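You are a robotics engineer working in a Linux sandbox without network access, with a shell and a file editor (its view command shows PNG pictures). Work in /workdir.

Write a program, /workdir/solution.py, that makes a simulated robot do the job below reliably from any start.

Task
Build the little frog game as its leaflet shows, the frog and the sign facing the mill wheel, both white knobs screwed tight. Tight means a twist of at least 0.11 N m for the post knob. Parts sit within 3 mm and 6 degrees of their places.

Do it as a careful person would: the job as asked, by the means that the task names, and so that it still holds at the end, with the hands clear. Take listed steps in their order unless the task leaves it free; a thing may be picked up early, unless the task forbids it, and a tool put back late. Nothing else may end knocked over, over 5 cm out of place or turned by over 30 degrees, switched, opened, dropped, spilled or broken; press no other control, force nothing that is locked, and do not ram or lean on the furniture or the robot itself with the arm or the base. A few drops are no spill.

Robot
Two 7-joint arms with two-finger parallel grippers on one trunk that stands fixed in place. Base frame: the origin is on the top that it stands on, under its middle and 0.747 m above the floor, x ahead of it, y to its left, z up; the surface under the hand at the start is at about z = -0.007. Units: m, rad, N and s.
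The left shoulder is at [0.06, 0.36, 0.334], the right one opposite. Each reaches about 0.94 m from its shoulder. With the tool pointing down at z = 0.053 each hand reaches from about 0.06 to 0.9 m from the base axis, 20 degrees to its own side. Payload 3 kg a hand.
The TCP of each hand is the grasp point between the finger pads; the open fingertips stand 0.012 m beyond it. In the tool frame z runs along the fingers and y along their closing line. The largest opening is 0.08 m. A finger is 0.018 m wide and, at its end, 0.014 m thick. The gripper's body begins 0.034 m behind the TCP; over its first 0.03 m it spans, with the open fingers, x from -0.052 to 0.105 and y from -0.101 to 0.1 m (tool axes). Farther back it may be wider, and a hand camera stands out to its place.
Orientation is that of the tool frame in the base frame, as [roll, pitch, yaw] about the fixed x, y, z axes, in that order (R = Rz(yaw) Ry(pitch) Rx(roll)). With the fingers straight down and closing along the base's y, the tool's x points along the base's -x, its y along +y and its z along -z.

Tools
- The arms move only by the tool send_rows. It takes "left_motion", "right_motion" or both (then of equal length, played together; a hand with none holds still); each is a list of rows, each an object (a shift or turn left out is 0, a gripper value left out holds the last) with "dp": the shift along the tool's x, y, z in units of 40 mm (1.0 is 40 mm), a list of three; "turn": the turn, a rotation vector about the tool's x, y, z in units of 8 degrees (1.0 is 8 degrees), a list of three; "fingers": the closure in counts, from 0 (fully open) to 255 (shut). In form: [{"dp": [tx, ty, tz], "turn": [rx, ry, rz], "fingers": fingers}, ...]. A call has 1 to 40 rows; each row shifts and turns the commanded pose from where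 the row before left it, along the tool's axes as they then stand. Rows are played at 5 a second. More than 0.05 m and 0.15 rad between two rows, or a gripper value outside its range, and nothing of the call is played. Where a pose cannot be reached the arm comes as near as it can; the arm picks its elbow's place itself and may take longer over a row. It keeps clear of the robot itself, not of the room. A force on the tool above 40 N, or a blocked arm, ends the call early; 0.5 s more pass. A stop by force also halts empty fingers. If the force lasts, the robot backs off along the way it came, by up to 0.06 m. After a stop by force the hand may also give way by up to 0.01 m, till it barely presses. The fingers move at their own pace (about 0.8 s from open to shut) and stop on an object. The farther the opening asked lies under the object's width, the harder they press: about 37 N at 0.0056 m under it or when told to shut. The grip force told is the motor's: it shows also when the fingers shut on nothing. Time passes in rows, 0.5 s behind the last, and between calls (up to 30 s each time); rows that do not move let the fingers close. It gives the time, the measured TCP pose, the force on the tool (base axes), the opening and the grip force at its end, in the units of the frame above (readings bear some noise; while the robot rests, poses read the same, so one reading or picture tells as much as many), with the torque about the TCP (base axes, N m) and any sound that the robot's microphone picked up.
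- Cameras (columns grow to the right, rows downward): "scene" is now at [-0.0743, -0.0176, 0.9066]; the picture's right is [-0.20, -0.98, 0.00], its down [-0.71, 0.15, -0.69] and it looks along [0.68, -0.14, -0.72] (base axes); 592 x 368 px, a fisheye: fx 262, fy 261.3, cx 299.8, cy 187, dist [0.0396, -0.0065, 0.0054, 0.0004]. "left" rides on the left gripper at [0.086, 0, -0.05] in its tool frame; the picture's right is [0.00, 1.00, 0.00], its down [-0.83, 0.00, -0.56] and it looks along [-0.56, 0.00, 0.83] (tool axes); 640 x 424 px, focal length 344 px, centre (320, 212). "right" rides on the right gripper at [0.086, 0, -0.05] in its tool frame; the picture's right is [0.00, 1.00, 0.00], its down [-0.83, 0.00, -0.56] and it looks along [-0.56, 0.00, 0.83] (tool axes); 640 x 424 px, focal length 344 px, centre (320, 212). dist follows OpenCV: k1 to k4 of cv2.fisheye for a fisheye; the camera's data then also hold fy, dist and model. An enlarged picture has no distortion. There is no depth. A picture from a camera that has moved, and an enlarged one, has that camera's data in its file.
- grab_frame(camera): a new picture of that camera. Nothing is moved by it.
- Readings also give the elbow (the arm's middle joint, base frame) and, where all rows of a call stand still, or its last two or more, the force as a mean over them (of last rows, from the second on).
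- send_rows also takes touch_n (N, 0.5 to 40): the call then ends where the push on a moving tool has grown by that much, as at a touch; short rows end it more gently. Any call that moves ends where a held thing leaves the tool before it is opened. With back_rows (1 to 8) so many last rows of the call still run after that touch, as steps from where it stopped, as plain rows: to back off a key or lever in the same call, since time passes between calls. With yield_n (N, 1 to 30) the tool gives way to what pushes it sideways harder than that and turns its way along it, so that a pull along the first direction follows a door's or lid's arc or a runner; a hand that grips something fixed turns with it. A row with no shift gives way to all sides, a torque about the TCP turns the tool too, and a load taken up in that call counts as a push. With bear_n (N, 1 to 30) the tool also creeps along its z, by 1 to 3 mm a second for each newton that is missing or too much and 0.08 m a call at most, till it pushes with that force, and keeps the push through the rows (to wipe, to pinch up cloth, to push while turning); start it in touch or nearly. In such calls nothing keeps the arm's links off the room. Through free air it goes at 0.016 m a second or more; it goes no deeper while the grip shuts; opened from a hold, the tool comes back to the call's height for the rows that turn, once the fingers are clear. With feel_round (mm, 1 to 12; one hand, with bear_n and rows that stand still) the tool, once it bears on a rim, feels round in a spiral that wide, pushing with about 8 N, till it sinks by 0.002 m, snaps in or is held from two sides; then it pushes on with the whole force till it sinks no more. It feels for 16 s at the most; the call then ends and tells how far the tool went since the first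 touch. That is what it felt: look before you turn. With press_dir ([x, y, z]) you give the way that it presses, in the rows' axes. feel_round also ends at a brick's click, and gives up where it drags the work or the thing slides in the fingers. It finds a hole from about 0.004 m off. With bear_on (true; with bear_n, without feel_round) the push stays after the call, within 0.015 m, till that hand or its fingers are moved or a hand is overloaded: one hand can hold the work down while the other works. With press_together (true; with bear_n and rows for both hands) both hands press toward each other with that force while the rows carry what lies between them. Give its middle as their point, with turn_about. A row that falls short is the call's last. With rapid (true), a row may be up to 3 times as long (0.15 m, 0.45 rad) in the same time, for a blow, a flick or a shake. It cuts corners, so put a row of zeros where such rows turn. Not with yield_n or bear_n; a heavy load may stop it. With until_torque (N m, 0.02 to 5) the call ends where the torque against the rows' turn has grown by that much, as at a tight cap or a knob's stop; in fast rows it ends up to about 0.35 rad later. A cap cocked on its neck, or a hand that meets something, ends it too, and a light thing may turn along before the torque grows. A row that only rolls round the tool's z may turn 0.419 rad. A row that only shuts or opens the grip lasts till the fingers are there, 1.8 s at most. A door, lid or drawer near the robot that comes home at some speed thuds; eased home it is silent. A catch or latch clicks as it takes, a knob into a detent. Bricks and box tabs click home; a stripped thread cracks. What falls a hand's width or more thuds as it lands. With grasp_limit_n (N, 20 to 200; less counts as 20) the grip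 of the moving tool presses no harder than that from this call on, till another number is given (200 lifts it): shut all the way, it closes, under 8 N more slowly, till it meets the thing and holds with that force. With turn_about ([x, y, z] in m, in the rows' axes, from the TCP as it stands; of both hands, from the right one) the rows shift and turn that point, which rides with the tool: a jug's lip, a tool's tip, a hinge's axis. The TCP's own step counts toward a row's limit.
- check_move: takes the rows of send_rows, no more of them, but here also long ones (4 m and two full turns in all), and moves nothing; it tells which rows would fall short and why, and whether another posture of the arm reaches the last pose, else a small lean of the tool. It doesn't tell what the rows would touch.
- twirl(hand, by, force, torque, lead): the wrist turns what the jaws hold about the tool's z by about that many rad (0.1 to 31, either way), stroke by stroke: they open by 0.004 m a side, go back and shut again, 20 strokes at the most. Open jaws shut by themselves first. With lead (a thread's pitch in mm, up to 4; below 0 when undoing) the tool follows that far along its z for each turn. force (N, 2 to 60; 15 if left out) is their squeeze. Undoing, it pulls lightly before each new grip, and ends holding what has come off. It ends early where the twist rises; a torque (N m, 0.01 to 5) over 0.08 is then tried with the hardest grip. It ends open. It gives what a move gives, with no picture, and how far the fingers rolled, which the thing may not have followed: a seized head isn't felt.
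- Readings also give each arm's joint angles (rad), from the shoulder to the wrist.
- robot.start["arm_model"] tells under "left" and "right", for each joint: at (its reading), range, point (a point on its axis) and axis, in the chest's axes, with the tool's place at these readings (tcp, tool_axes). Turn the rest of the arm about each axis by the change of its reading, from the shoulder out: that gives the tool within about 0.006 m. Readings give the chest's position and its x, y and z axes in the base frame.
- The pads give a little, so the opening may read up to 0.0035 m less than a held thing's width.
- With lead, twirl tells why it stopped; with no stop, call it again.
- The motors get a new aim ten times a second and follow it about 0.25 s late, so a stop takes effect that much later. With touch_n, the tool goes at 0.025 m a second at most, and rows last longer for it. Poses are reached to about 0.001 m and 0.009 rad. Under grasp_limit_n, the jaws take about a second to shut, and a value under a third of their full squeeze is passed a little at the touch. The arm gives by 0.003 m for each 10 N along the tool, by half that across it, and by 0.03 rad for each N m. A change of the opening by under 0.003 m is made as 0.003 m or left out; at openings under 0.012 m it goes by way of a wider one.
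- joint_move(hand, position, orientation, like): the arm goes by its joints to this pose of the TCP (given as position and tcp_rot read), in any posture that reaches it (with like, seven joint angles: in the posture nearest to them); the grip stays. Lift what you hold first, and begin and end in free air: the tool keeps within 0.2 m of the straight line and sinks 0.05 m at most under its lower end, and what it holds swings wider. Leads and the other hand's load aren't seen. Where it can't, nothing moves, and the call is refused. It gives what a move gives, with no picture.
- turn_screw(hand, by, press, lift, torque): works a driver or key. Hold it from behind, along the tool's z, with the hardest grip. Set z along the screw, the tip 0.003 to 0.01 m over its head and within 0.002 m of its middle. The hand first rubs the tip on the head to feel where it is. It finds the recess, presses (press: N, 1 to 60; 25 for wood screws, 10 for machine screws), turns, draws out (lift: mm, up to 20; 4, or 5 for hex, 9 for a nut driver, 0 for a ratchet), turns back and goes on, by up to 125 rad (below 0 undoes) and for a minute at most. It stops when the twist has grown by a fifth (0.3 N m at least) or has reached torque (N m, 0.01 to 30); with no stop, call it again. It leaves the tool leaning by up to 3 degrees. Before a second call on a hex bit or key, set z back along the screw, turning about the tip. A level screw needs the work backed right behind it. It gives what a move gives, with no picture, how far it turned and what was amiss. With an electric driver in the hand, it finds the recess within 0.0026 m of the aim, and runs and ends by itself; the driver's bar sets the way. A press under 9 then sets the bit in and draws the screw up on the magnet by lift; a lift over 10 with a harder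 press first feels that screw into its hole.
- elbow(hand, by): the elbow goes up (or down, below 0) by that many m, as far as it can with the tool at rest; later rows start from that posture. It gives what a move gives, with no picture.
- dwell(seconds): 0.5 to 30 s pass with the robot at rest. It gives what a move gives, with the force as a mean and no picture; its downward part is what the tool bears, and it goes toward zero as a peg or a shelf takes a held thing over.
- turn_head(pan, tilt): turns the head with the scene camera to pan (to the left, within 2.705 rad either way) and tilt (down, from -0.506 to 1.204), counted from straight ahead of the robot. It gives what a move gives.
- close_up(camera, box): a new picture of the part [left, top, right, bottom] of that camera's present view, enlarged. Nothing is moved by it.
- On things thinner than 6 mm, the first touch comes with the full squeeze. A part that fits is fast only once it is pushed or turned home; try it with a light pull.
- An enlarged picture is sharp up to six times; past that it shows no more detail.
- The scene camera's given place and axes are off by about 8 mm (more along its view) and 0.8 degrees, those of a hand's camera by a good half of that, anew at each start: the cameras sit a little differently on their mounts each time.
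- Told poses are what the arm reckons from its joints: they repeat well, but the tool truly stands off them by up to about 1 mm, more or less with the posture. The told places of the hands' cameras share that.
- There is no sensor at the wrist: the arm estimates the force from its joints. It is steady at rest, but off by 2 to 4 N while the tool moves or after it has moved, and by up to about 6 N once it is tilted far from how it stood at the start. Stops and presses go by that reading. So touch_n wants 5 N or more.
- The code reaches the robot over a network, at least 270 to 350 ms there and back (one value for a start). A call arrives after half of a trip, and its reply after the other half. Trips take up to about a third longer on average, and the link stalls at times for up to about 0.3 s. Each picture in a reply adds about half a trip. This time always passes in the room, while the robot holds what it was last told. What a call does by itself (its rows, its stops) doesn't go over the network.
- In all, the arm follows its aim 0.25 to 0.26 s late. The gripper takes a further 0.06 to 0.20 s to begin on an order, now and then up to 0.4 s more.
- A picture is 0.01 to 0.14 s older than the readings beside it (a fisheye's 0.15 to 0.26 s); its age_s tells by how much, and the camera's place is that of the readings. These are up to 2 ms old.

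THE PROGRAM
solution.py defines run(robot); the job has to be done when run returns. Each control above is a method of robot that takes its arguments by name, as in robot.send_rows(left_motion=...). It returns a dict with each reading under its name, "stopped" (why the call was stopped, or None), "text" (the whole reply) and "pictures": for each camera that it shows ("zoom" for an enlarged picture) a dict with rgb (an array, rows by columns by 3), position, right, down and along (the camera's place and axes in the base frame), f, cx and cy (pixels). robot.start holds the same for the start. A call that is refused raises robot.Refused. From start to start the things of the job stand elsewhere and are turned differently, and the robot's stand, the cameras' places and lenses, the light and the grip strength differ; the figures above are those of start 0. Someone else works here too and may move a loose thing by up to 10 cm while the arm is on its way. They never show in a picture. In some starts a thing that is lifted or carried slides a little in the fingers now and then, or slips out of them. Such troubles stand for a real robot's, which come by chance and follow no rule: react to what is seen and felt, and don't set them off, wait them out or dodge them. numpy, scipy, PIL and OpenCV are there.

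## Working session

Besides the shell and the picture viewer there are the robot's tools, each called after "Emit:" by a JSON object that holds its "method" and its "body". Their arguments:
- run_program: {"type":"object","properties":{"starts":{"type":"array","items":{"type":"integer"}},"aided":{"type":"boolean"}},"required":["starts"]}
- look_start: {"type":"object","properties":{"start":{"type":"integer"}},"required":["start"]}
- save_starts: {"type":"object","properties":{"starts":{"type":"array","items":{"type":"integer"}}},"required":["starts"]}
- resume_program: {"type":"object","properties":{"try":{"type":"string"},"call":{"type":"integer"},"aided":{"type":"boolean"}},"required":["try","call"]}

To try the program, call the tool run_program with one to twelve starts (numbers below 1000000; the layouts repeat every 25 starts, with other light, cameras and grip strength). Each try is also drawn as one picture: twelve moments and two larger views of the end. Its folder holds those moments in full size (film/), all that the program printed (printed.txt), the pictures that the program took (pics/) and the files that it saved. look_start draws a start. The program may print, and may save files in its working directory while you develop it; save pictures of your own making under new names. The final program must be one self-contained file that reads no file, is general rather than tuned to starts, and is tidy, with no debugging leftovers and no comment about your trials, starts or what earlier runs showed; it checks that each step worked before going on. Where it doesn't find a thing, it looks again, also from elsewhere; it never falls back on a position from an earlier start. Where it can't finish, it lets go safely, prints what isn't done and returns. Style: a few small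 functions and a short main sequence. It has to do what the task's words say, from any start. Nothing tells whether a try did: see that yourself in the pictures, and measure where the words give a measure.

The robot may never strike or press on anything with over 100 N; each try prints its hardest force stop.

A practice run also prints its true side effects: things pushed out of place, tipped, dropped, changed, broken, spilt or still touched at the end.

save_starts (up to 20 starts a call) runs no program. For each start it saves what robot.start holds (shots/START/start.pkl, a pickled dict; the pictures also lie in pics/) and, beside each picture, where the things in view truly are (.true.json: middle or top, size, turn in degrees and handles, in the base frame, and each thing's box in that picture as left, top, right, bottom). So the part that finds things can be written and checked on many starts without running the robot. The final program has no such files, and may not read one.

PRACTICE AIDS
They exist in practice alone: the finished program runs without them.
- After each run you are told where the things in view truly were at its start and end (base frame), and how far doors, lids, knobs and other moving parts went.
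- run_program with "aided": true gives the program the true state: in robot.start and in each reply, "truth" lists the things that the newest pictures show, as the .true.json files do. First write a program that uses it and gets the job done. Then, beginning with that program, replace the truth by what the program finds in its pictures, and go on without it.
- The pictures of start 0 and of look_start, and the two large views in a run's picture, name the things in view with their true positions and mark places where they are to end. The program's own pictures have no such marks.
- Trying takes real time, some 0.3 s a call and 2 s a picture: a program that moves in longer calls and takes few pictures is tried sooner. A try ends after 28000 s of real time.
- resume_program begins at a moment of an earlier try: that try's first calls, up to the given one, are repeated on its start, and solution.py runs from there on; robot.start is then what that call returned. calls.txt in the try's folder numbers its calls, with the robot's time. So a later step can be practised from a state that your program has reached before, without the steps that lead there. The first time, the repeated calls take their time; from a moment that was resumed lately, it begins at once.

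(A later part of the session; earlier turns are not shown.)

```bash
cd /workdir && cat src/f_survey.py src/g_plan.py
```

```text
# ---------------------------------------------------------------- finding the case, adjusting the cameras

class Trouble(Exception):
    """A step did not go as planned."""


def find_case(bench):
    view = bench.look("scene", (0.35, 0.05, 0.05), 0.42)
    known = bench.case.pose is not None
    table = bench.table if known else 0.0
    height = table + CASE.shape.core[2]
    spots = coloured_spots([view], CASE.shape.colours[0], [(0.1, 0.7), (-0.4, 0.5), (height, height)], 10 * MM)
    slack = ON_TABLE if known else (0.03, 0.03, 0.01, 0.02, 0.02, 0.3)
    fits = [refine(CASE.shape, guess, [view], reach=20 * MM, slack=slack)
            for guess in guesses(CASE.shape, CASE.usual, [view], spots, table)[:12]]
    pose, score = max(fits, key=lambda fit: fit[1], default=(None, 0))
    if score < 0.35:
        raise Trouble("the case is not to be seen")
    bench.case.pose = pose


def calibrate(bench, arm):
    """Looks at the case from four sides and works out how the hand's camera sits on its mount."""
    deck, sights = shift(z=DECK * MM), []
    centre = (bench.case.pose @ deck)[:3, 3]
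    for yaw, tilt in ((10, 8), (90, 0), (170, 12), (90, 36)):
        tool = tool_pose((0, 0, 0), -arm.side * yaw, tilt)
        arm.move(frame(centre - apply(tool @ bench.eyes[arm.name], (0, -0.025, 0.36))) @ tool)
        view = bench.look(arm.name, centre, 0.17, doubt=1e-6)
        rough, _ = refine(CASE.shape, bench.case.pose, [view], (), 25 * MM, (0.03, 0.03, 0.02, 0.01, 0.01, 0.05))
        seen, score = refine(CASE.shape, rough, [view], reach=4 * MM)
        if score > 0.6:
            sights.append((view.pose, inv(view.pose) @ seen @ deck))
    arm.move(arm.park)
    if len(sights) < 3:
        raise Trouble(f"the {arm.name} camera does not show the case well")

    def case_pose(x):
        return frame(x[6:9]) @ turn("z", np.degrees(x[9]))

    def misses(x):
        gaps = [untwist(inv(case_pose(x) @ deck) @ eye @ twist(x[:6]) @ seen) for eye, seen in sights]
        return np.r_[np.ravel(gaps / np.repeat((0.3 * MM, 0.002), 3)), x[:6] / 0.01]

    rough = bench.case.pose
    start = np.r_[np.zeros(6), rough[:3, 3], np.arctan2(rough[1, 0], rough[0, 0])]
    best = least_squares(misses, start, x_scale=MM, loss="soft_l1").x
    bench.mounts[arm.name] = bench.mounts[arm.name] @ twist(best[:6])
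    bench.case.pose = case_pose(best)


def get_ready(bench):
    """Parks the arms where they see the table, and ties all three cameras to the case."""
    bench.robot.turn_head(pan=0.05, tilt=1.1)
    for arm in bench.arms.values():
        arm.move(at_height(arm.aim, 0.4), arm.park)
    bench.lenses["scene"] = bench.robot.grab_frame(camera="scene")["pictures"]["scene"]
    find_case(bench)
    rough = bench.case.pose
    for arm in bench.arms.values():
        calibrate(bench, arm)
    view = bench.look("scene", bench.case.middle, 0.2, doubt=1e-6)
    seen, score = refine(CASE.shape, rough, [view], reach=8 * MM)
    if score < 0.6:
        raise Trouble("the scene camera does not show the case well")
    bench.mounts["scene"] = bench.mounts["scene"] @ inv(view.pose) @ bench.case.pose @ inv(seen) @ view.pose


def track_case(bench):
    """Follows the case if it has been moved."""
    view = bench.look("scene", bench.case.middle, 0.2, doubt=1e-6)
    pose, score = refine(CASE.shape, bench.case.pose, [view], bench.bodies(bench.case), 4 * MM, ON_TABLE)
    before = bench.case.pose
    if score < 0.6:
        find_case(bench)
    else:
        bench.case.pose = pose
    for part in bench.parts:
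        if part.fitted:
            part.pose = bench.case.pose @ inv(before) @ part.pose


# ---------------------------------------------------------------- finding the parts

PATCH = 0.18


def patches(bench):
    """The middles of the patches of table that are searched, those beside the case first."""
    offsets = [(0.04, 0.27), (0.04, -0.27), (0, 0)]
    offsets += [(x, y) for y in (-0.2, 0.2, -0.45, 0.45, 0) for x in (-0.1, 0.16)]
    return [(*(bench.case.pose[:2, 3] + offset), bench.table + 0.03) for offset in offsets]


def from_afar(bench, point):
    """Pictures of a patch from the head and from the nearer parked hand."""
    hand = "left" if point[1] > bench.case.pose[1, 3] else "right"
    return [bench.look("scene", point, PATCH + 0.02, 1.2 * MM), bench.look(hand, point, PATCH - 0.01, 1.2 * MM)]


def from_above(bench, point):
    """Pictures of a patch from a hand that goes over it."""
    arm, views = bench.arms["left" if point[1] > bench.case.pose[1, 3] else "right"], []
    for tilt in (10, 45):
        tool = tool_pose((0, 0, 0), -arm.side * 70, tilt)
        tool = frame(point - apply(tool @ bench.eyes[arm.name], (0, 0, 0.42))) @ tool
        arm.move(shift(x=max(0, 0.38 - tool[0, 3])) @ tool)
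        views.append(bench.look(arm.name, point, PATCH + 0.02, MM))
    arm.move(arm.park)
    return views


def search(bench, part, downs, point, views):
    """The pose of the part that best explains the pictures of a patch, and its score."""
    shape, others = part.kind.shape, bench.bodies(part)
    region = [(point[0] - PATCH, point[0] + PATCH), (point[1] - PATCH, point[1] + PATCH),
              (bench.table + 3 * MM, bench.table + 0.125)]
    spots = coloured_spots(views, shape.colours[0], region, shape.grain)
    on_case = (abs(apply(inv(bench.case.pose), spots)[:, :2]) < CASE.shape.bounds[1, :2]).all(1)
    fits, tried = [(None, 0.0)], []
    for guess in guesses(shape, downs, views, spots, bench.table + on_case * DECK * MM)[:300]:
        core = apply(guess, shape.core)
        fresh = len(tried) < 20 and sum(np.linalg.norm(core - old) < 4 * shape.grain for old in tried) < 5
        if fresh and unexplained(shape, guess, views, others) > 0.35:
            tried.append(core)
            pose, score = refine(shape, guess, views, others, 2.2 * shape.grain)
            fits.append((pose, score * min(1, 1.6 * unexplained(shape, pose, views, others))))
    return max(fits, key=lambda fit: fit[1])


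def survey(bench, wanted=None):
    """Checks where the loose parts are; one of the wanted kind is searched for by all means."""
    track_case(bench)
    points = patches(bench)
    pictures = functools.cache(lambda source, point: source(bench, point))
    for part in bench.parts:
        if part.pose is not None and not part.fitted:
            nearest = min(points, key=lambda p: max(np.abs(part.middle - p).max(), PATCH - 0.05))
            pose, score = refine(part.kind.shape, part.pose, pictures(from_afar, nearest), bench.bodies(part), 4 * MM)
            if score < 0.55 or misfit(part.kind, pose, part.pose) > 4 * MM:
                part.pose = None
    for part in bench.parts:
        usual, fallen = part.kind.usual, part.kind.fallen
        rounds = [(from_afar, points[:2], usual, 0.72), (from_afar, points[:2], fallen, 0.68),
                  (from_afar, points[2:3], [*usual, *fallen], 0.65)]
        if part.kind is wanted:
            rounds += [(from_afar, points[3:], [*usual, *fallen], 0.65), (from_above, points[:3], [*usual, *fallen], 0.55)]
        fits = []
        for source, where, downs, enough in rounds:
            if part.pose is None:
                fits = [(pose, score + 0.03) for pose, score in fits]
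                fits += [search(bench, part, downs, point, pictures(source, point)) for point in where]
                pose, score = max(fits, key=lambda fit: fit[1])
                part.pose = pose if score > enough else None


def find_props(bench):
    """Finds the leaflets, and the board and the rack by the parts that stand in them."""
    bench.props = []
    view = bench.look("scene", (0.5, 0.05, 0.1), 0.62)
    height = bench.table + LEAFLET.shape.core[2]
    spots = coloured_spots([view], LEAFLET.shape.colours[0], [(0.4, 0.85), (-0.6, 0.7), (height, height)], 15 * MM)
    fits = [refine(LEAFLET.shape, guess, [view], bench.bodies(), 30 * MM, ON_TABLE)
            for guess in guesses(LEAFLET.shape, LEAFLET.usual, [view], spots, bench.table)[:16]]
    for pose, score in sorted(fits, key=lambda fit: -fit[1]):
        leaflet = Thing(LEAFLET, pose)
        if score > 0.45 and all(np.linalg.norm(leaflet.middle - prop.middle) > 0.3 for prop in bench.props):
            bench.props.append(leaflet)
    stands = [(BOARD, [(WHEEL, 0, -5), (SUN, 55, 65)]), (RACK, [(SIGN, 0, 60), (SIDE, 0, -60)])]
    for kind, seats in stands:
        starts = [shift(*part.pose[:2, 3], bench.table) @ turn("z", heading(part.pose)) @ way @ shift(-x * MM, -y * MM)
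                  for seated, x, y in seats for part in bench.things() if part.kind is seated for way in BOTH_WAYS]
        if starts:
            views = from_afar(bench, np.mean(starts, 0)[:3, 3])
            fits = [refine(kind.shape, start, views, bench.bodies(), 4 * MM, ON_TABLE) for start in starts]
            support = [score + 0.3 * sum(apart(pose, start) < 8 * MM for start in starts) for pose, score in fits]
            bench.props.append(Thing(kind, fits[np.argmax(support)][0]))


# ---------------------------------------------------------------- choosing grips and paths

FAR = 30 * MM
STANDOFF = 45 * MM
Use = namedtuple("Use", "cost arm grip pose opening")


def clearance(bench, cloud, pose, boxes):
    """How far boxes at that pose stay from the points and from the table."""
    local = apply(inv(pose), cloud)
    local = local[((local > boxes.min((0, 1)) - FAR) & (local < boxes.max((0, 1)) + FAR)).all(1), None]
    gaps = np.maximum(boxes[:, 0] - local, local - boxes[:, 1]).max(2)
    lowest = pose[2, 3] + (boxes * pose[2, :3]).min(1).sum(1).min()
    return min(gaps.min(initial=FAR), lowest - bench.table)


def hand_room(bench, cloud, tool, opening):
    """The least clearance of a hand that comes to that pose along its fingers."""
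    boxes = hand_boxes(opening)
    boxes[:, 0, 2] -= STANDOFF
    return clearance(bench, cloud, tool, boxes)


def route(bench, arm, start, end, load=None, grip=None):
    """The lowest way from start to end on which the hand and its load pass well over everything."""
    cloud, hand = bench.cloud(load), hand_boxes(grip.width if load else 0.08)

    def clear(tool):
        return clearance(bench, cloud, tool, hand) > 0.02 and (
            not load or clearance(bench, cloud, tool @ inv(grip.pose), load.kind.shape.bounds[None]) > 0.025)

    for height in np.arange(min(start[2, 3], end[2, 3], 0.4), 0.42, 0.02):
        corners = [at_height(start, height), at_height(end, height)]
        if all(map(clear, [*corners, *arm.between(corners, swing=0.25)])):
            break
    return [*corners, end]


def uses(bench, part, poses, grips, gaps, without=()):
    """The ways in which an arm can hold the part at one of the poses, the best first."""
    cloud, found = bench.cloud(part, *without), []
    cloud = cloud[np.linalg.norm(cloud - poses[0][:3, 3], axis=1) < 0.42]
    for pose, grip in itertools.product(poses, grips):
        tool = pose @ grip.pose
        lean = 180 - slant(tool)
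        if lean < 55:
            room, gap = max((min(hand_room(bench, cloud, tool, grip.width + gap), gap / 2), gap) for gap in gaps)
            if room > 1.2 * MM:
                cost = grip.cost / 2 + (lean / 35) ** 2 + 5 * MM / room
                found += [Use(cost + arm.strain(tool), arm, grip, pose, grip.width + gap)
                          for arm in bench.arms.values()]
    return sorted(found, key=lambda use: use.cost)


def pick_ups(bench, part, without=()):
    return uses(bench, part, [part.pose], part.kind.grips, (7 * MM, 11 * MM, 16 * MM), without)


def set_downs(bench, part, poses):
    return uses(bench, part, poses, [grip for grip in part.kind.grips if grip.final], (10 * MM,))


def reachable(*steps):
    """Whether the arm gets down to each of its uses in turn."""
    way = []
    for use in steps:
        tool = use.pose @ use.grip.pose
        above = at_height(tool @ shift(z=-0.1), 0.22)
        way += [above, tool, above]
    return steps[0].arm.can_reach(*way)


def direct_way(picks, places):
    """The best pick-up and set-down by the same arm and grip."""
    pairs = [(pick, place) for pick in picks for place in places if pick.arm is place.arm and pick.grip is place.grip]
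    pairs.sort(key=lambda pair: pair[0].cost + pair[1].cost)
    out_of_reach = set()
    for pick, place in pairs:
        if len(out_of_reach) < 40 and not {id(pick), id(place)} & out_of_reach:
            if reachable(pick, place):
                return pick, place
            out_of_reach.add(id(place if reachable(pick) else pick))
    return None


def free_spot(bench, part):
    """A place on the table, not far from the part, with room all round for a hand."""
    cloud = bench.cloud(part)[::10]
    spots = np.mgrid[0.16:0.56:0.02, -0.44:0.49:0.02].reshape(2, -1).T
    for arm in bench.arms.values():
        spots = spots[np.linalg.norm(spots - arm.shoulder, axis=1) > 0.28]
    heights = np.minimum(cloud[:, 2] - bench.table, 0.08)
    rooms = np.array([(np.linalg.norm(cloud[:, :2] - spot, axis=1) - heights).min() for spot in spots])
    best = np.argmax(np.minimum(rooms, 0.06) - 0.03 * np.linalg.norm(spots - part.middle[:2], axis=1))
    return shift(*spots[best], bench.table - part.kind.shape.bounds[0, 2])


def way_to_free_spot(bench, part):
    """How to stand the part up at a free spot, where it can be gripped anew."""
    picks = pick_ups(bench, part)[:60]
    handy = {id(pick.grip): pick.grip for pick in picks}.values()
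    spot = free_spot(bench, part)
    return direct_way(picks, uses(bench, part, [spot @ spin for spin in SPINS[::2]], handy, (12 * MM,)))


def way_along_slot(bench, sign):
    """How to set the sign aside in its slot, away from the case, to free the panel in front of it."""
    aside = max((sign.pose @ shift(x=x) for x in (0.085, -0.085)), key=lambda pose: apart(pose, bench.case.pose))
    return direct_way(pick_ups(bench, sign), set_downs(bench, sign, [aside]))
```

```bash
cd /workdir && cat src/h_work.py harness.py hk_main.py rp.py ed.py n.sh t.py
```

```text
# ---------------------------------------------------------------- taking and setting down

def travel(bench, arm, tool):
    if not arm.move(*route(bench, arm, arm.aim, tool, arm.load, arm.grip)):
        raise Trouble(f"the {arm.name} hand was stopped on its way")


def look_closely(bench, arm, part, earlier=()):
    """Corrects the part's pose by a new picture from the hand and the earlier ones."""
    shape, others = part.kind.shape, bench.bodies(part)
    views = [*earlier, bench.look(arm.name, part.middle, shape.radius + 0.025)]
    pose, _ = refine(shape, part.pose, views, others)
    if slant(pose) < 3:
        pose, _ = refine(shape, frame(pose[:3, 3]) @ turn("z", heading(pose)), views, others, 2 * MM, LEVEL)
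    marks = agreement(shape, refine(shape, pose, views[-1:], others, 2 * MM)[0], views[-1], others)
    part.pose = pose if marks.sum() > 0.45 * len(marks) else None
    if part.pose is None:
        raise Trouble(f"the {part.kind.name} is no longer where it was")
    return views


def take(bench, part, pick):
    arm, grip = pick.arm, pick.grip
    views = [bench.look("scene", part.middle, part.kind.shape.radius + 0.03, MM)]
    arm.fingers(max(pick.opening, 14 * MM))
    travel(bench, arm, part.pose @ grip.pose @ shift(z=-0.11))
    views = look_closely(bench, arm, part, views)
    arm.move(part.pose @ grip.pose @ shift(z=-STANDOFF))
    look_closely(bench, arm, part, views)
    tool = part.pose @ grip.pose
    arm.move(tool @ shift(z=5 * MM - STANDOFF), tool, step=4 * MM, touch_n=8)
    if apart(arm.tool, tool) > 4 * MM:
        raise Trouble(f"the fingers met something on their way to the {part.kind.name}")
    arm.fingers(0)
    if not arm.holds(grip):
        raise Trouble(f"the fingers missed the {part.kind.name}")
    arm.load, arm.grip = part, grip
    arm.move(shift(z=STANDOFF) @ arm.aim, step=8 * MM)
    check_hold(arm)


def check_hold(arm):
    if not arm.holds(arm.grip):
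        part, arm.load = arm.load, None
        part.pose = None
        raise Trouble(f"the {part.kind.name} slipped from the fingers")


def let_go(arm):
    arm.load = None
    arm.fingers(max(arm.opening + 10 * MM, 14 * MM))
    arm.move(arm.aim @ shift(z=-0.06), step=12 * MM)


SNUG = (2 * MM, 2 * MM, 2 * MM, 0.004, 0.004, 0.006)


def measure(bench, arm, part, anchor=None):
    """The part's pose from all three cameras, each corrected by how it shows the anchor."""
    shape, views = part.kind.shape, []
    for camera in bench.lenses:
        view = bench.look(camera, part.middle - (0, 0, 0.015), shape.radius + 0.04, (0.1 if camera == arm.name else 0.4) * MM)
        if anchor:
            seen, score = refine(anchor.kind.shape, anchor.pose, [view], bench.bodies(anchor), 3 * MM, SNUG)
            view.pose = anchor.pose @ inv(seen) @ view.pose if score > 0.3 else view.pose
        views.append(view)
    return refine(shape, part.pose, views, bench.bodies(part), 5 * MM, (5 * MM, 5 * MM, 5 * MM, 0.1, 0.1, 0.1))


def measure_hold(bench, arm, anchor=None):
    """Sees how the part lies in the fingers."""
    check_hold(arm)
    pose, score = measure(bench, arm, arm.load, anchor)
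    if score < 0.3:
        raise Trouble(f"the {arm.load.kind.name} cannot be made out in the fingers")
    arm.load.pose, arm.grip = pose, arm.grip._replace(pose=inv(pose) @ arm.tool)


def lower(arm, goal, height, touch_n=7):
    """Brings the load slowly to that height over the goal, or till it touches."""
    return arm.move(shift(z=height) @ goal @ arm.grip.pose, step=2 * MM, touch_n=touch_n)


def set_down(bench, arm, goal):
    travel(bench, arm, shift(z=0.03) @ goal @ arm.grip.pose)
    measure_hold(bench, arm)
    arm.move(shift(z=0.025) @ goal @ arm.grip.pose)
    lower(arm, goal, -1.5 * MM, touch_n=5)
    let_go(arm)


# ---------------------------------------------------------------- fitting

def insert(bench, arm, goal, anchor):
    """Lowers the load into its seat, and looks on the way whether it goes in."""
    part, entry = arm.load, arm.load.kind.entry
    aside = frame(-0.01 * bench.case.pose[:3, 1] * (part.kind is SIDE))
    travel(bench, arm, aside @ shift(z=entry + 0.015) @ goal @ arm.grip.pose)
    measure_hold(bench, arm, anchor)
    for attempt in range(6):
        arm.move(shift(z=entry + 3 * MM) @ goal @ arm.grip.pose, step=5 * MM)
        measure_hold(bench, arm, anchor)
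        arm.move(shift(z=entry + 2 * MM) @ goal @ arm.grip.pose)
        lower(arm, goal, entry - 4.5 * MM)
        measure_hold(bench, arm, anchor)
        if part.kind is KNOB or misfit(part.kind, part.pose, shift(z=entry - 4.5 * MM) @ goal) < 2 * MM:
            break
    else:
        raise Trouble(f"the {part.kind.name} does not go in")
    if part.kind is KNOB:
        screw(bench, arm)
    else:
        lower(arm, goal, -2 * MM, touch_n=12)


def screw(bench, arm):
    knob, arm.load = arm.load, None
    for _ in range(4):
        reply = bench.robot.twirl(hand=arm.name, by=12, force=15, torque=0.2, lead=1.0)
        arm.read(reply)
        arm.aim = arm.tool
        if "tight" in reply["text"] or reply["stopped"]:
            break


def fit(bench, kind, anchor, seat):
    """One go at getting a part of that kind into the seat."""
    survey(bench, kind)
    goal = anchor.pose @ seat
    loose = [part for part in bench.things() if part.kind is kind and not part.fitted]
    if not loose:
        raise Trouble(f"no {kind.name} is to be seen")
    places = set_downs(bench, loose[0], [goal @ twin for twin in kind.twins])
    ways = [(part, way) for part in loose if (way := direct_way(pick_ups(bench, part), places))]
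    if not ways:
        part = bench.parts[0] if kind is SIDE else loose[0]
        way = way_along_slot(bench, part) if kind is SIDE else way_to_free_spot(bench, part)
        if not way:
            raise Trouble(f"the {kind.name} cannot be gripped")
        take(bench, part, way[0])
        set_down(bench, way[1].arm, way[1].pose)
        return False
    part, (pick, place) = min(ways, key=lambda way: way[1][0].cost + way[1][1].cost)
    take(bench, part, pick)
    insert(bench, place.arm, place.pose, anchor)
    let_go(place.arm)
    part.pose = place.pose
    part.pose, score = measure(bench, place.arm, part, anchor)
    part.fitted = score > 0.3 and misfit(kind, part.pose, goal) < 3 * MM
    return part.fitted


def stand_back(bench):
    for arm in bench.arms.values():
        if arm.load:
            arm.move(shift(z=-0.2) @ arm.aim, step=4 * MM, touch_n=6)
        if apart(arm.aim, arm.park) > 0.01:
            if arm.reply[arm.name + "_gripper_force"] > 5:
                let_go(arm)
            arm.move(*route(bench, arm, arm.aim, arm.park))


def on_deck(x, y, z=0, yaw=0):
    return shift(x * MM, y * MM, (DECK + z) * MM) @ turn("z", yaw)


def run(robot):
    bench = Bench(robot)


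# ================================================================ DEV HARNESS (never in the final file)
import pickle, time, traceback, base64
np.set_printoptions(precision=2, suppress=True, linewidth=170)
LOG, TRUTH = [], {}


def show(T):
    if T is None: return 'None'
    return f"{np.round(T[:3,3]*1000,1)} {np.round(Rotation.from_matrix(T[:3,:3]).as_euler('xyz',degrees=True),1)}"


def _strip(r):
    r = dict(r)
    if 'pictures' in r:
        r['pictures'] = {k: {a: b for a, b in p.items() if a != 'rgb'} for k, p in r['pictures'].items()}
    return r


class Recorder:
    def __init__(self, robot, n0=0):
        self._r, self.start, self.Refused, self.n, self.t = robot, robot.start, robot.Refused, n0, 0
        LOG.append((n0, 'start', {}, _strip(robot.start)))

    def __getattr__(self, name):
        def call(**kw):
            self.n += 1
            try:
                r = getattr(self._r, name)(**kw)
            except self.Refused as e:
                note('REFUSED', name, e); LOG.append((self.n, name, kw, str(e))); raise
            LOG.append((self.n, name, kw, _strip(r)))
            self.t = r.get('time_s', self.t)
            if r.get('truth'): TRUTH['now'] = r['truth']
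            extra = [l for l in r['text'].splitlines() if 'sound' in l.lower() or 'heard' in l.lower()]
            if r.get('stopped') or extra: note('   stop:', name, r.get('stopped'), *extra)
            return r
        return call


REC = None
NOTES = None
def note(*a):
    print(f"[{REC.n:4d} {REC.t:4.0f}s c{time.process_time():4.0f}]", *a, file=NOTES, flush=True)


def overlay(view, items, others=()):
    im = np.clip(view.rgb[:, :, ::-1] * 1.2, 0, 255).astype(np.uint8).copy()
    for sh, T in items:
        P, o, c = outline(sh, T, view, [x for x in others if x[1] is not T], limit=1500)
        for u in view.project(P)[0]:
            cv2.circle(im, (int(u[0] * 16), int(u[1] * 16)), 12, (255, 255, 0), -1, cv2.LINE_AA, 4)
    return im


def snapshot(bench):
    kinds = lambda ts: [(t.kind.name, t.pose, t.fitted) for t in ts]
    return dict(n=REC.n, mounts=dict(bench.mounts), eyes=bench.eyes,
                lenses={k: {**v, 'rgb': v['rgb'].shape} for k, v in bench.lenses.items()},
                case=bench.case.pose, parts=kinds(bench.parts), props=kinds(bench.props),
                arms={n: {k: v for k, v in vars(a).items() if k not in ('robot', 'reply', 'load', 'grip')} for n, a in bench.arms.items()})


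def restore(robot, s):
    kinds = {k.name: k for k in globals().values() if isinstance(k, Kind)}
    b = Bench.__new__(Bench)
    b.robot, b.mounts, b.eyes = robot, s['mounts'], s['eyes']
    b.lenses = {k: {**v, 'rgb': np.zeros(v['rgb'], np.uint8)} for k, v in s['lenses'].items()}
    b.case = Thing(CASE, s['case'])
    b.parts, b.props = ([Thing(kinds[n], p, f) for n, p, f in s[key]] for key in ('parts', 'props'))
    b.arms = {}
    for n, d in s['arms'].items():
        a = b.arms[n] = Arm.__new__(Arm); vars(a).update(d); a.robot, a.load, a.grip = robot, None, None
    return b


def wrap(name, before=None, after=None):
    if name not in globals(): return
    f = globals()[name]
    def g(*a, **k):
        if before: before(*a, **k)
        r = f(*a, **k)
        if after: after(r, *a, **k)
        return r
    globals()[name] = g


SNAPS = []
STATE = None
#STATE#
real_run = globals().get('run')
#HOOKS#


def run(robot):
    global REC, NOTES
    NOTES = NOTES or open('notes.txt', 'w')
    REC = Recorder(robot, STATE['n'] if STATE else 0)
    try:
        dev_run(REC)
    except Exception:
        note(traceback.format_exc()); print('CRASH')
    pickle.dump(dict(log=LOG, snaps=SNAPS), open('log.pkl', 'wb'))
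IMG = []
def _refine_hook(r, shape, start, views, others=(), *a, **k):
    IMG[:] = [(shape, r, views, others)]
wrap('refine', after=_refine_hook)
def _save(tag, items, views, others):
    ims = [overlay(v, items, others) for v in views]
    ims = [cv2.resize(i, None, fx=424 / i.shape[0], fy=424 / i.shape[0], interpolation=cv2.INTER_AREA) for i in ims]
    cv2.imwrite(f'd{REC.n:04d}_{tag}.jpg', np.hstack(ims))
def _measured(r, bench, arm, part, anchor=None):
    shape, _, views, others = IMG[0]
    items = [(part.kind.shape, r[0])] + ([(anchor.kind.shape, anchor.pose)] if anchor else [])
    _save('m', items, views, list(others) + items[:1])
    note('   measure', 'vs goal', show(inv(GOAL[0]) @ r[0]), 'change', show(inv(part.pose) @ r[0]), round(r[1], 2))
GOAL = [np.eye(4)]
wrap('measure', after=_measured)
PRE = [None]
def _looked(r, bench, arm, part, earlier=()):
    _save('l', [(part.kind.shape, part.pose)], r, bench.bodies(part)); note('   look', show(part.pose), 'change', show(inv(PRE[0]) @ part.pose))
wrap('look_closely', before=lambda b, a, p, e=(): PRE.__setitem__(0, p.pose), after=_looked)
wrap('search', after=lambda r, b, part, downs, point, views: b.props and note('  search', part.kind.name, len(downs), np.round(point, 2), show(r[0]), round(r[1], 2)))
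wrap('take', before=lambda b, part, u: note('TAKE', part.kind.name, u.arm.name, 'cost', round(u.cost, 1), 'grip', show(u.grip.pose), 'open', round(u.opening * 1000)),
     after=lambda r, b, part, u: note('   held', u.arm.opening))
def _goal(b, arm, goal, *a):
    GOAL[0] = goal; note('GOAL', show(goal))
wrap('insert', before=_goal); wrap('set_down', before=_goal)
wrap('lower', after=lambda r, arm, goal, height, *a, **k: note('   lower', round(height * 1000, 1), r, 'at', show(inv(goal) @ arm.tool @ inv(arm.grip.pose)), 'F', arm.reply[arm.name + '_ft_force']))
def dev_run(robot):
    if STATE:
        bench = restore(robot, STATE)
    else:
        bench = Bench(robot); get_ready(bench); survey(bench); find_props(bench)
    case, sign = bench.case, bench.parts[0]
    if sign.pose[0, 1] < 0 and not sign.fitted: sign.pose = sign.pose @ turn('z', 180)
    steps = [(FROG, case, on_deck(0, 35)), (WHEEL, case, on_deck(0, -55, 24.5)), (BRIDGE, case, on_deck(70, -55)), (BRIDGE, case, on_deck(-70, -55)),
             (SIDE, case, on_deck(118, 0, 0, 90)), (SIDE, case, on_deck(-118, 0, 0, 90)), (SIGN, case, on_deck(0, 108)), (SUN, sign, shift(z=0.098)),
             (KNOB, case, on_deck(118, 108, 100)), (KNOB, case, on_deck(-118, 108, 100))]
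    for step in steps[sum(p.fitted for p in bench.parts):]:
        for attempt in range(3):
            note('SNAP', len(SNAPS), step[0].name); SNAPS.append(snapshot(bench))
            try:
                done = fit(bench, *step)
            except Trouble as e:
                done = False; note('TROUBLE', e)
            stand_back(bench)
            if done: break
"""offline helpers: exec(open('rp.py').read())"""
import sys, glob, os, json
exec(''.join(open(f).read() for f in sorted(glob.glob('/workdir/src/*.py'))))
exec(open('/workdir/harness.py').read())
NOTES=sys.stdout
def sheet(ims,cols,name='v/a.png',s=1,crop=0):
    if crop: ims=[i[:,max(0,(i.shape[1]-crop)//2):(i.shape[1]+crop)//2] for i in ims]
    h=max(i.shape[0] for i in ims); w=max(i.shape[1] for i in ims);o=[]
    for i in ims:
        c=np.zeros((h,w,3),np.uint8); c[:i.shape[0],:i.shape[1]]=i;o.append(c)
    while len(o)%cols: o.append(np.zeros((h,w,3),np.uint8))
    g=np.vstack([np.hstack(o[i:i+cols]) for i in range(0,len(o),cols)])
    cv2.imwrite(name,g if s==1 else cv2.resize(g,None,fx=s,fy=s,interpolation=cv2.INTER_AREA))
class Done(BaseException): pass
class Replay:
    class Refused(Exception): pass
    def __init__(self,run,n=None):
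        self.dir=f'/workdir/runs/{run}'; d=pickle.load(open(self.dir+'/log.pkl','rb'))
        self.log={e[0]:e for e in d['log']}; self.snaps=d['snaps']; self.n0=min(self.log)
        self.n=self.n0 if n is None else n; self.t=0
        self.files=sorted(glob.glob(self.dir+'/pics/*.png'),key=lambda f:int(os.path.basename(f).split('_')[0]))
        self.files=[f for f in self.files if not os.path.basename(f).startswith('000')]
        withpics=[k for k,e in self.log.items() if k>self.n0 and isinstance(e[3],dict) and e[3].get('pictures')]
        self.file=dict(zip(withpics[::-1],self.files[::-1]))
        self.start=self.reply(self.n0) if self.n0==0 else {}
    def reply(self,n):
        r=dict(self.log[n][3])
        r['pictures']={k:{**p,'rgb':cv2.imread(self.file[n] if n else f'{self.dir}/pics/000_{k}.png')[:,:,::-1].copy()} for k,p in r.get('pictures',{}).items()}
        return r
    def view(self,n,mounts,doubt=1.2e-3):
        p=self.reply(n)['pictures']['zoom']; return View(p,told_pose(p)@mounts[self.log[n][2]['camera']],doubt)
    def __getattr__(self,name):
        def call(**kw):
            self.n+=1
            if self.n not in self.log or self.log[self.n][1]!=name: raise Done(f'{self.n} {name}')
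            return self.reply(self.n)
        return call
def bench_at(run,k):
    global REC
    r=Replay(run); s=r.snaps[k]; r.n=s['n']; REC=r
    return r,restore(r,s)
def truth(s): return json.load(open(f'/workdir/shots/{s}/pics/000_scene.true.json'))['things']
def sub(f,a,b,n=1):
    f='/workdir/'+f; s=open(f).read(); assert s.count(a)==n,(f,s.count(a),a[:60]); open(f,'w').write(s.replace(a,b))
def fn(f,name,new):
    """replace a top-level def/class (or method, by indentation)"""
    import re
    f='/workdir/'+f; s=open(f).read()
    m=re.search(r'^( *)(def|class) '+name+r'\b.*\n((\1 +.*|)\n)*',s,re.M); assert m,name
    old=m.group(0); tail=old[len(old.rstrip('\n')):]
    open(f,'w').write(s[:m.start()]+(new.strip('\n')+tail if new.strip() else '')+s[m.end():])
#!/bin/bash
# n.sh run from to
awk -v a=$2 -v b=$3 '{s=$0; sub(/^\[ */,"",s); n=s+0; if(n>=a&&n<=b) print}' /workdir/runs/$1/notes.txt | sed -E 's/ +/ /g; s/ c ?[0-9]+\]/]/; s/\[ /[/g; s/ \]/]/g; s/; the commanded pose.*(heard|$)/ \1/; s/the force on the tool changed by as much as was asked/TOUCH/; s/send_rows stopped in //' | cut -c1-170
exec(open('rp.py').read())
D=shift(z=DECK*MM)
def at(x,y,z,yaw=0): return D@shift(x*MM,y*MM,z*MM)@turn('z',yaw)
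steps=[(FROG,at(0,35,0)),(WHEEL,at(0,-55,24.5)),(BRIDGE,at(70,-55,0)),(BRIDGE,at(-70,-55,0)),(SIDE,at(118,0,0,90)),(SIDE,at(-118,0,0,90)),(SIGN,at(0,108,0)),(SUN,at(0,108,98)),(KNOB,at(118,108,100)),(KNOB,at(-118,108,100))]
for s in map(int,sys.argv[1:]):
    b=restore(None,pickle.load(open(f'v/snap{s}.pkl','rb')))
    if s==0: print([(t.kind.name,len(t.kind.shape.cloud),len(t.kind.grips)) for t in b.things()])
    o=[];t0=time.time()
    for kind,seat in steps:
        seat=b.case.pose@seat; best=[]
        for part in b.parts:
            if part.kind is kind and not part.fitted:
                P=pick_ups(b,part); Q=set_downs(b,part,[seat@t for t in kind.twins])
                pairs=[(p.cost+q.cost,p,q) for p in P for q in Q if p.arm is q.arm and p.grip is q.grip]
                best.append((min(pairs,key=lambda x:x[0],default=(99,None,None)),part,P[0].cost if P else 99))
        (c,p,q),part,pc=min(best,key=lambda x:x[0][0])
        ln=lambda u:np.degrees(np.arccos(min(1,-(u.pose@u.grip.pose)[2,2])))
        o.append(f"{kind.name[:4]} {c:.1f}"+(f"{p.arm.name[0]} {ln(p):.0f}/{ln(q):.0f}" if p else f" pick{pc:.1f}"))
        part.pose,part.fitted=seat,True
    print(s,round(time.time()-t0),' | '.join(o))
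```

View /workdir/start0/pics/000_scene.png

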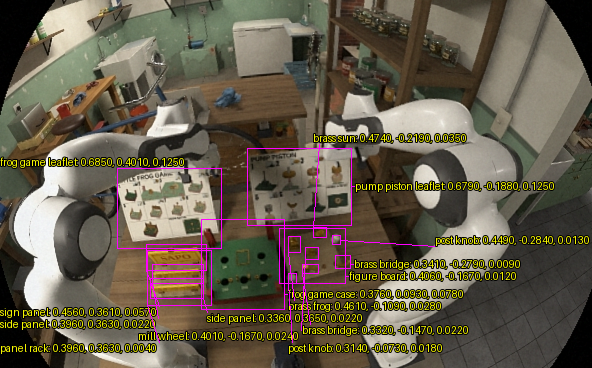

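```bash
cd /workdir && ls runs/ runs/008_start5 | head -80; ls v | head -50; cat mont.py
```

```text
runs/:
002_start0
003_start0
004_start0
005_start0
006_start2
006_start3
006_start5
006_start8
007_start0
007_start1
007_start10
007_start11
007_start2
007_start3
007_start4
007_start5
007_start6
007_start7
007_start8
007_start9
008_start0
008_start5
008_start9
009_start0
010_start5

runs/008_start5:
calls.txt
d0044_l.jpg
d0046_l.jpg
d0053_m.jpg
d0057_m.jpg
d0062_m.jpg
d0066_m.jpg
d0071_m.jpg
d0077_m.jpg
d0090_l.jpg
d0092_l.jpg
d0099_m.jpg
d0103_m.jpg
d0108_m.jpg
d0114_m.jpg
d0125_l.jpg
d0127_l.jpg
d0134_m.jpg
d0138_m.jpg
d0143_m.jpg
d0149_m.jpg
d0162_l.jpg
d0164_l.jpg
d0171_m.jpg
d0175_m.jpg
d0180_m.jpg
d0186_m.jpg
d0197_l.jpg
d0199_l.jpg
d0206_m.jpg
d0210_m.jpg
d0215_m.jpg
d0221_m.jpg
d0247_l.jpg
d0249_l.jpg
d0256_m.jpg
d0260_m.jpg
d0265_m.jpg
d0271_m.jpg
d0282_l.jpg
d0284_l.jpg
d0291_m.jpg
d0306_l.jpg
d0308_l.jpg
d0315_m.jpg
d0319_m.jpg
d0324_m.jpg
d0330_m.jpg
d0341_l.jpg
d0343_l.jpg
d0350_m.jpg
d0354_m.jpg
a.png
b.png
grid.png
s2.png
s3.png
s5.png
s8.png
snap0.pkl
snap1.pkl
snap10.pkl
snap11.pkl
snap2.pkl
snap3.pkl
snap4.pkl
snap5.pkl
snap6.pkl
snap7.pkl
snap8.pkl
snap9.pkl
import sys, cv2, numpy as np, os
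# mont.py out cols rot files...   env: S scale, CROP central crop width
out,cols,rot=sys.argv[1],int(sys.argv[2]),int(sys.argv[3])
S=float(os.environ.get('S',1)); CR=int(os.environ.get('CROP',0))
ims=[cv2.imread(f) for f in sys.argv[4:]]
if CR: ims=[i[:,max(0,(i.shape[1]-CR)//2):(i.shape[1]+CR)//2] for i in ims]
if rot: ims=[np.ascontiguousarray(i[::-1,::-1]) for i in ims]
if S!=1: ims=[cv2.resize(i,None,fx=S,fy=S,interpolation=cv2.INTER_AREA) for i in ims]
h=max(i.shape[0] for i in ims); w=max(i.shape[1] for i in ims)
o=[]
for i,f in zip(ims,sys.argv[4:]):
    c=np.zeros((h,w,3),np.uint8); c[:i.shape[0],:i.shape[1]]=i
    cv2.putText(c,'/'.join(f.split('/')[-2:])[-30:],(3,12),0,0.4,(0,255,255),1); o.append(c)
while len(o)%cols: o.append(np.zeros((h,w,3),np.uint8))
cv2.imwrite(out,np.vstack([np.hstack(o[i:i+cols]) for i in range(0,len(o),cols)]))
```

```bash
cd /workdir && ls runs/008_start5/*.jpg | tail -32 | xargs -n1 basename | tr '\n' ' '; ls runs/008_start0/*.jpg | xargs -n1 basename | tr '\n' ' '; grep -E "SNAP|TROUBLE" runs/008_start5/notes.txt | tr '\n' ';' | sed -E 's/ +/ /g'; grep -E "SNAP|TROUBLE" runs/008_start0/notes.txt | tr '\n' ';' | sed -E 's/ +/ /g'
```

```text
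d0306_l.jpg d0308_l.jpg d0315_m.jpg d0319_m.jpg d0324_m.jpg d0330_m.jpg d0341_l.jpg d0343_l.jpg d0350_m.jpg d0354_m.jpg d0359_m.jpg d0366_m.jpg d0375_l.jpg d0377_l.jpg d0384_m.jpg d0388_m.jpg d0393_m.jpg d0399_m.jpg d0409_l.jpg d0411_l.jpg d0422_l.jpg d0424_l.jpg d0435_l.jpg d0437_l.jpg d0448_l.jpg d0450_l.jpg d0461_l.jpg d0463_l.jpg d0470_m.jpg d0474_m.jpg d0479_m.jpg d0488_m.jpg d0044_l.jpg d0046_l.jpg d0053_m.jpg d0057_m.jpg d0062_m.jpg d0066_m.jpg d0071_m.jpg d0077_m.jpg d0088_l.jpg d0090_l.jpg d0097_m.jpg d0101_m.jpg d0106_m.jpg d0112_m.jpg d0125_l.jpg d0127_l.jpg d0134_m.jpg d0138_m.jpg d0143_m.jpg d0149_m.jpg d0162_l.jpg d0164_l.jpg d0171_m.jpg d0175_m.jpg d0180_m.jpg d0186_m.jpg d0199_l.jpg d0201_l.jpg d0208_m.jpg d0212_m.jpg d0217_m.jpg d0223_m.jpg d0257_l.jpg d0259_l.jpg d0280_l.jpg d0282_l.jpg d0289_m.jpg d0293_m.jpg d0298_m.jpg d0304_m.jpg d0317_l.jpg d0319_l.jpg d0326_m.jpg d0343_l.jpg d0345_l.jpg d0363_l.jpg d0365_l.jpg d0383_l.jpg d0385_l.jpg d0392_m.jpg d0396_m.jpg d0401_m.jpg d0408_m.jpg d0421_l.jpg d0423_l.jpg d0430_m.jpg d0434_m.jpg d0439_m.jpg d0445_m.jpg d0458_l.jpg d0460_l.jpg d0467_m.jpg d0471_m.jpg d0476_m.jpg d0485_m.jpg d0498_l.jpg d0500_l.jpg d0507_m.jpg d0526_l.jpg d0528_l.jpg d0535_m.jpg d0539_m.jpg d0544_m.jpg d0553_m.jpg [ 34 59s c 57] SNAP 0 frog;[ 78 158s c 63] SNAP 1 frog;[ 115 216s c 76] SNAP 2 mill wheel;[ 150 265s c 79] SNAP 3 mill wheel;[ 187 333s c 102] SNAP 4 bridge;[ 222 386s c 109] SNAP 5 bridge;[ 227 386s c 114] TROUBLE the bridge cannot be gripped;[ 227 386s c 114] SNAP 6 bridge;[ 232 386s c 118] TROUBLE the bridge cannot be gripped;[ 232 386s c 118] SNAP 7 bridge;[ 237 386s c 122] TROUBLE the bridge cannot be gripped;[ 237 386s c 122] SNAP 8 side panel;[ 272 470s c 134] SNAP 9 side panel;[ 296 512s c 141] SNAP 10 side panel;[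 331 572s c 149] SNAP 11 sign;[ 367 629s c 152] SNAP 12 sun;[ 400 674s c 154] SNAP 13 knob;[ 412 697s c 161] TROUBLE the fingers met something on their way to the knob;[ 413 702s c 161] SNAP 14 knob;[ 425 725s c 169] TROUBLE the fingers met something on their way to the knob;[ 426 730s c 169] SNAP 15 knob;[ 438 753s c 176] TROUBLE the fingers met something on their way to the knob;[ 439 758s c 176] SNAP 16 knob;[ 451 780s c 183] TROUBLE the fingers met something on their way to the knob;[ 452 785s c 183] SNAP 17 knob;[ 34 59s c 49] SNAP 0 frog;[ 78 158s c 55] SNAP 1 mill wheel;[ 113 208s c 59] SNAP 2 mill wheel;[ 150 277s c 81] SNAP 3 mill wheel;[ 187 345s c 103] SNAP 4 bridge;[ 224 415s c 127] SNAP 5 bridge;[ 231 415s c 149] TROUBLE the bridge cannot be gripped;[ 231 415s c 149] SNAP 6 bridge;[ 238 415s c 152] TROUBLE the bridge cannot be gripped;[ 238 415s c 152] SNAP 7 bridge;[ 245 415s c 155] TROUBLE the bridge cannot be gripped;[ 245 415s c 155] SNAP 8 side panel;[ 263 490s c 166] TROUBLE the left hand was stopped on its way;[ 268 509s c 166] SNAP 9 side panel;[ 305 574s c 181] SNAP 10 side panel;[ 331 617s c 188] SNAP 11 side panel;[ 348 643s c 195] TROUBLE the side panel slipped from the fingers;[ 351 651s c 195] SNAP 12 side panel;[ 368 682s c 206] TROUBLE the side panel slipped from the fingers;[ 371 689s c 207] SNAP 13 sign;[ 409 750s c 213] SNAP 14 sun;[ 446 799s c 215] SNAP 15 knob;[ 486 1024s c 223] SNAP 16 knob;[ 512 1071s c 231] SNAP 17 knob;
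```

```bash
cd /workdir && python mont.py v/a.png 1 0 runs/008_start5/d0343_l.jpg runs/008_start5/d0366_m.jpg runs/008_start5/d0399_m.jpg runs/008_start0/d0408_m.jpg
```

```text
(no output)
```

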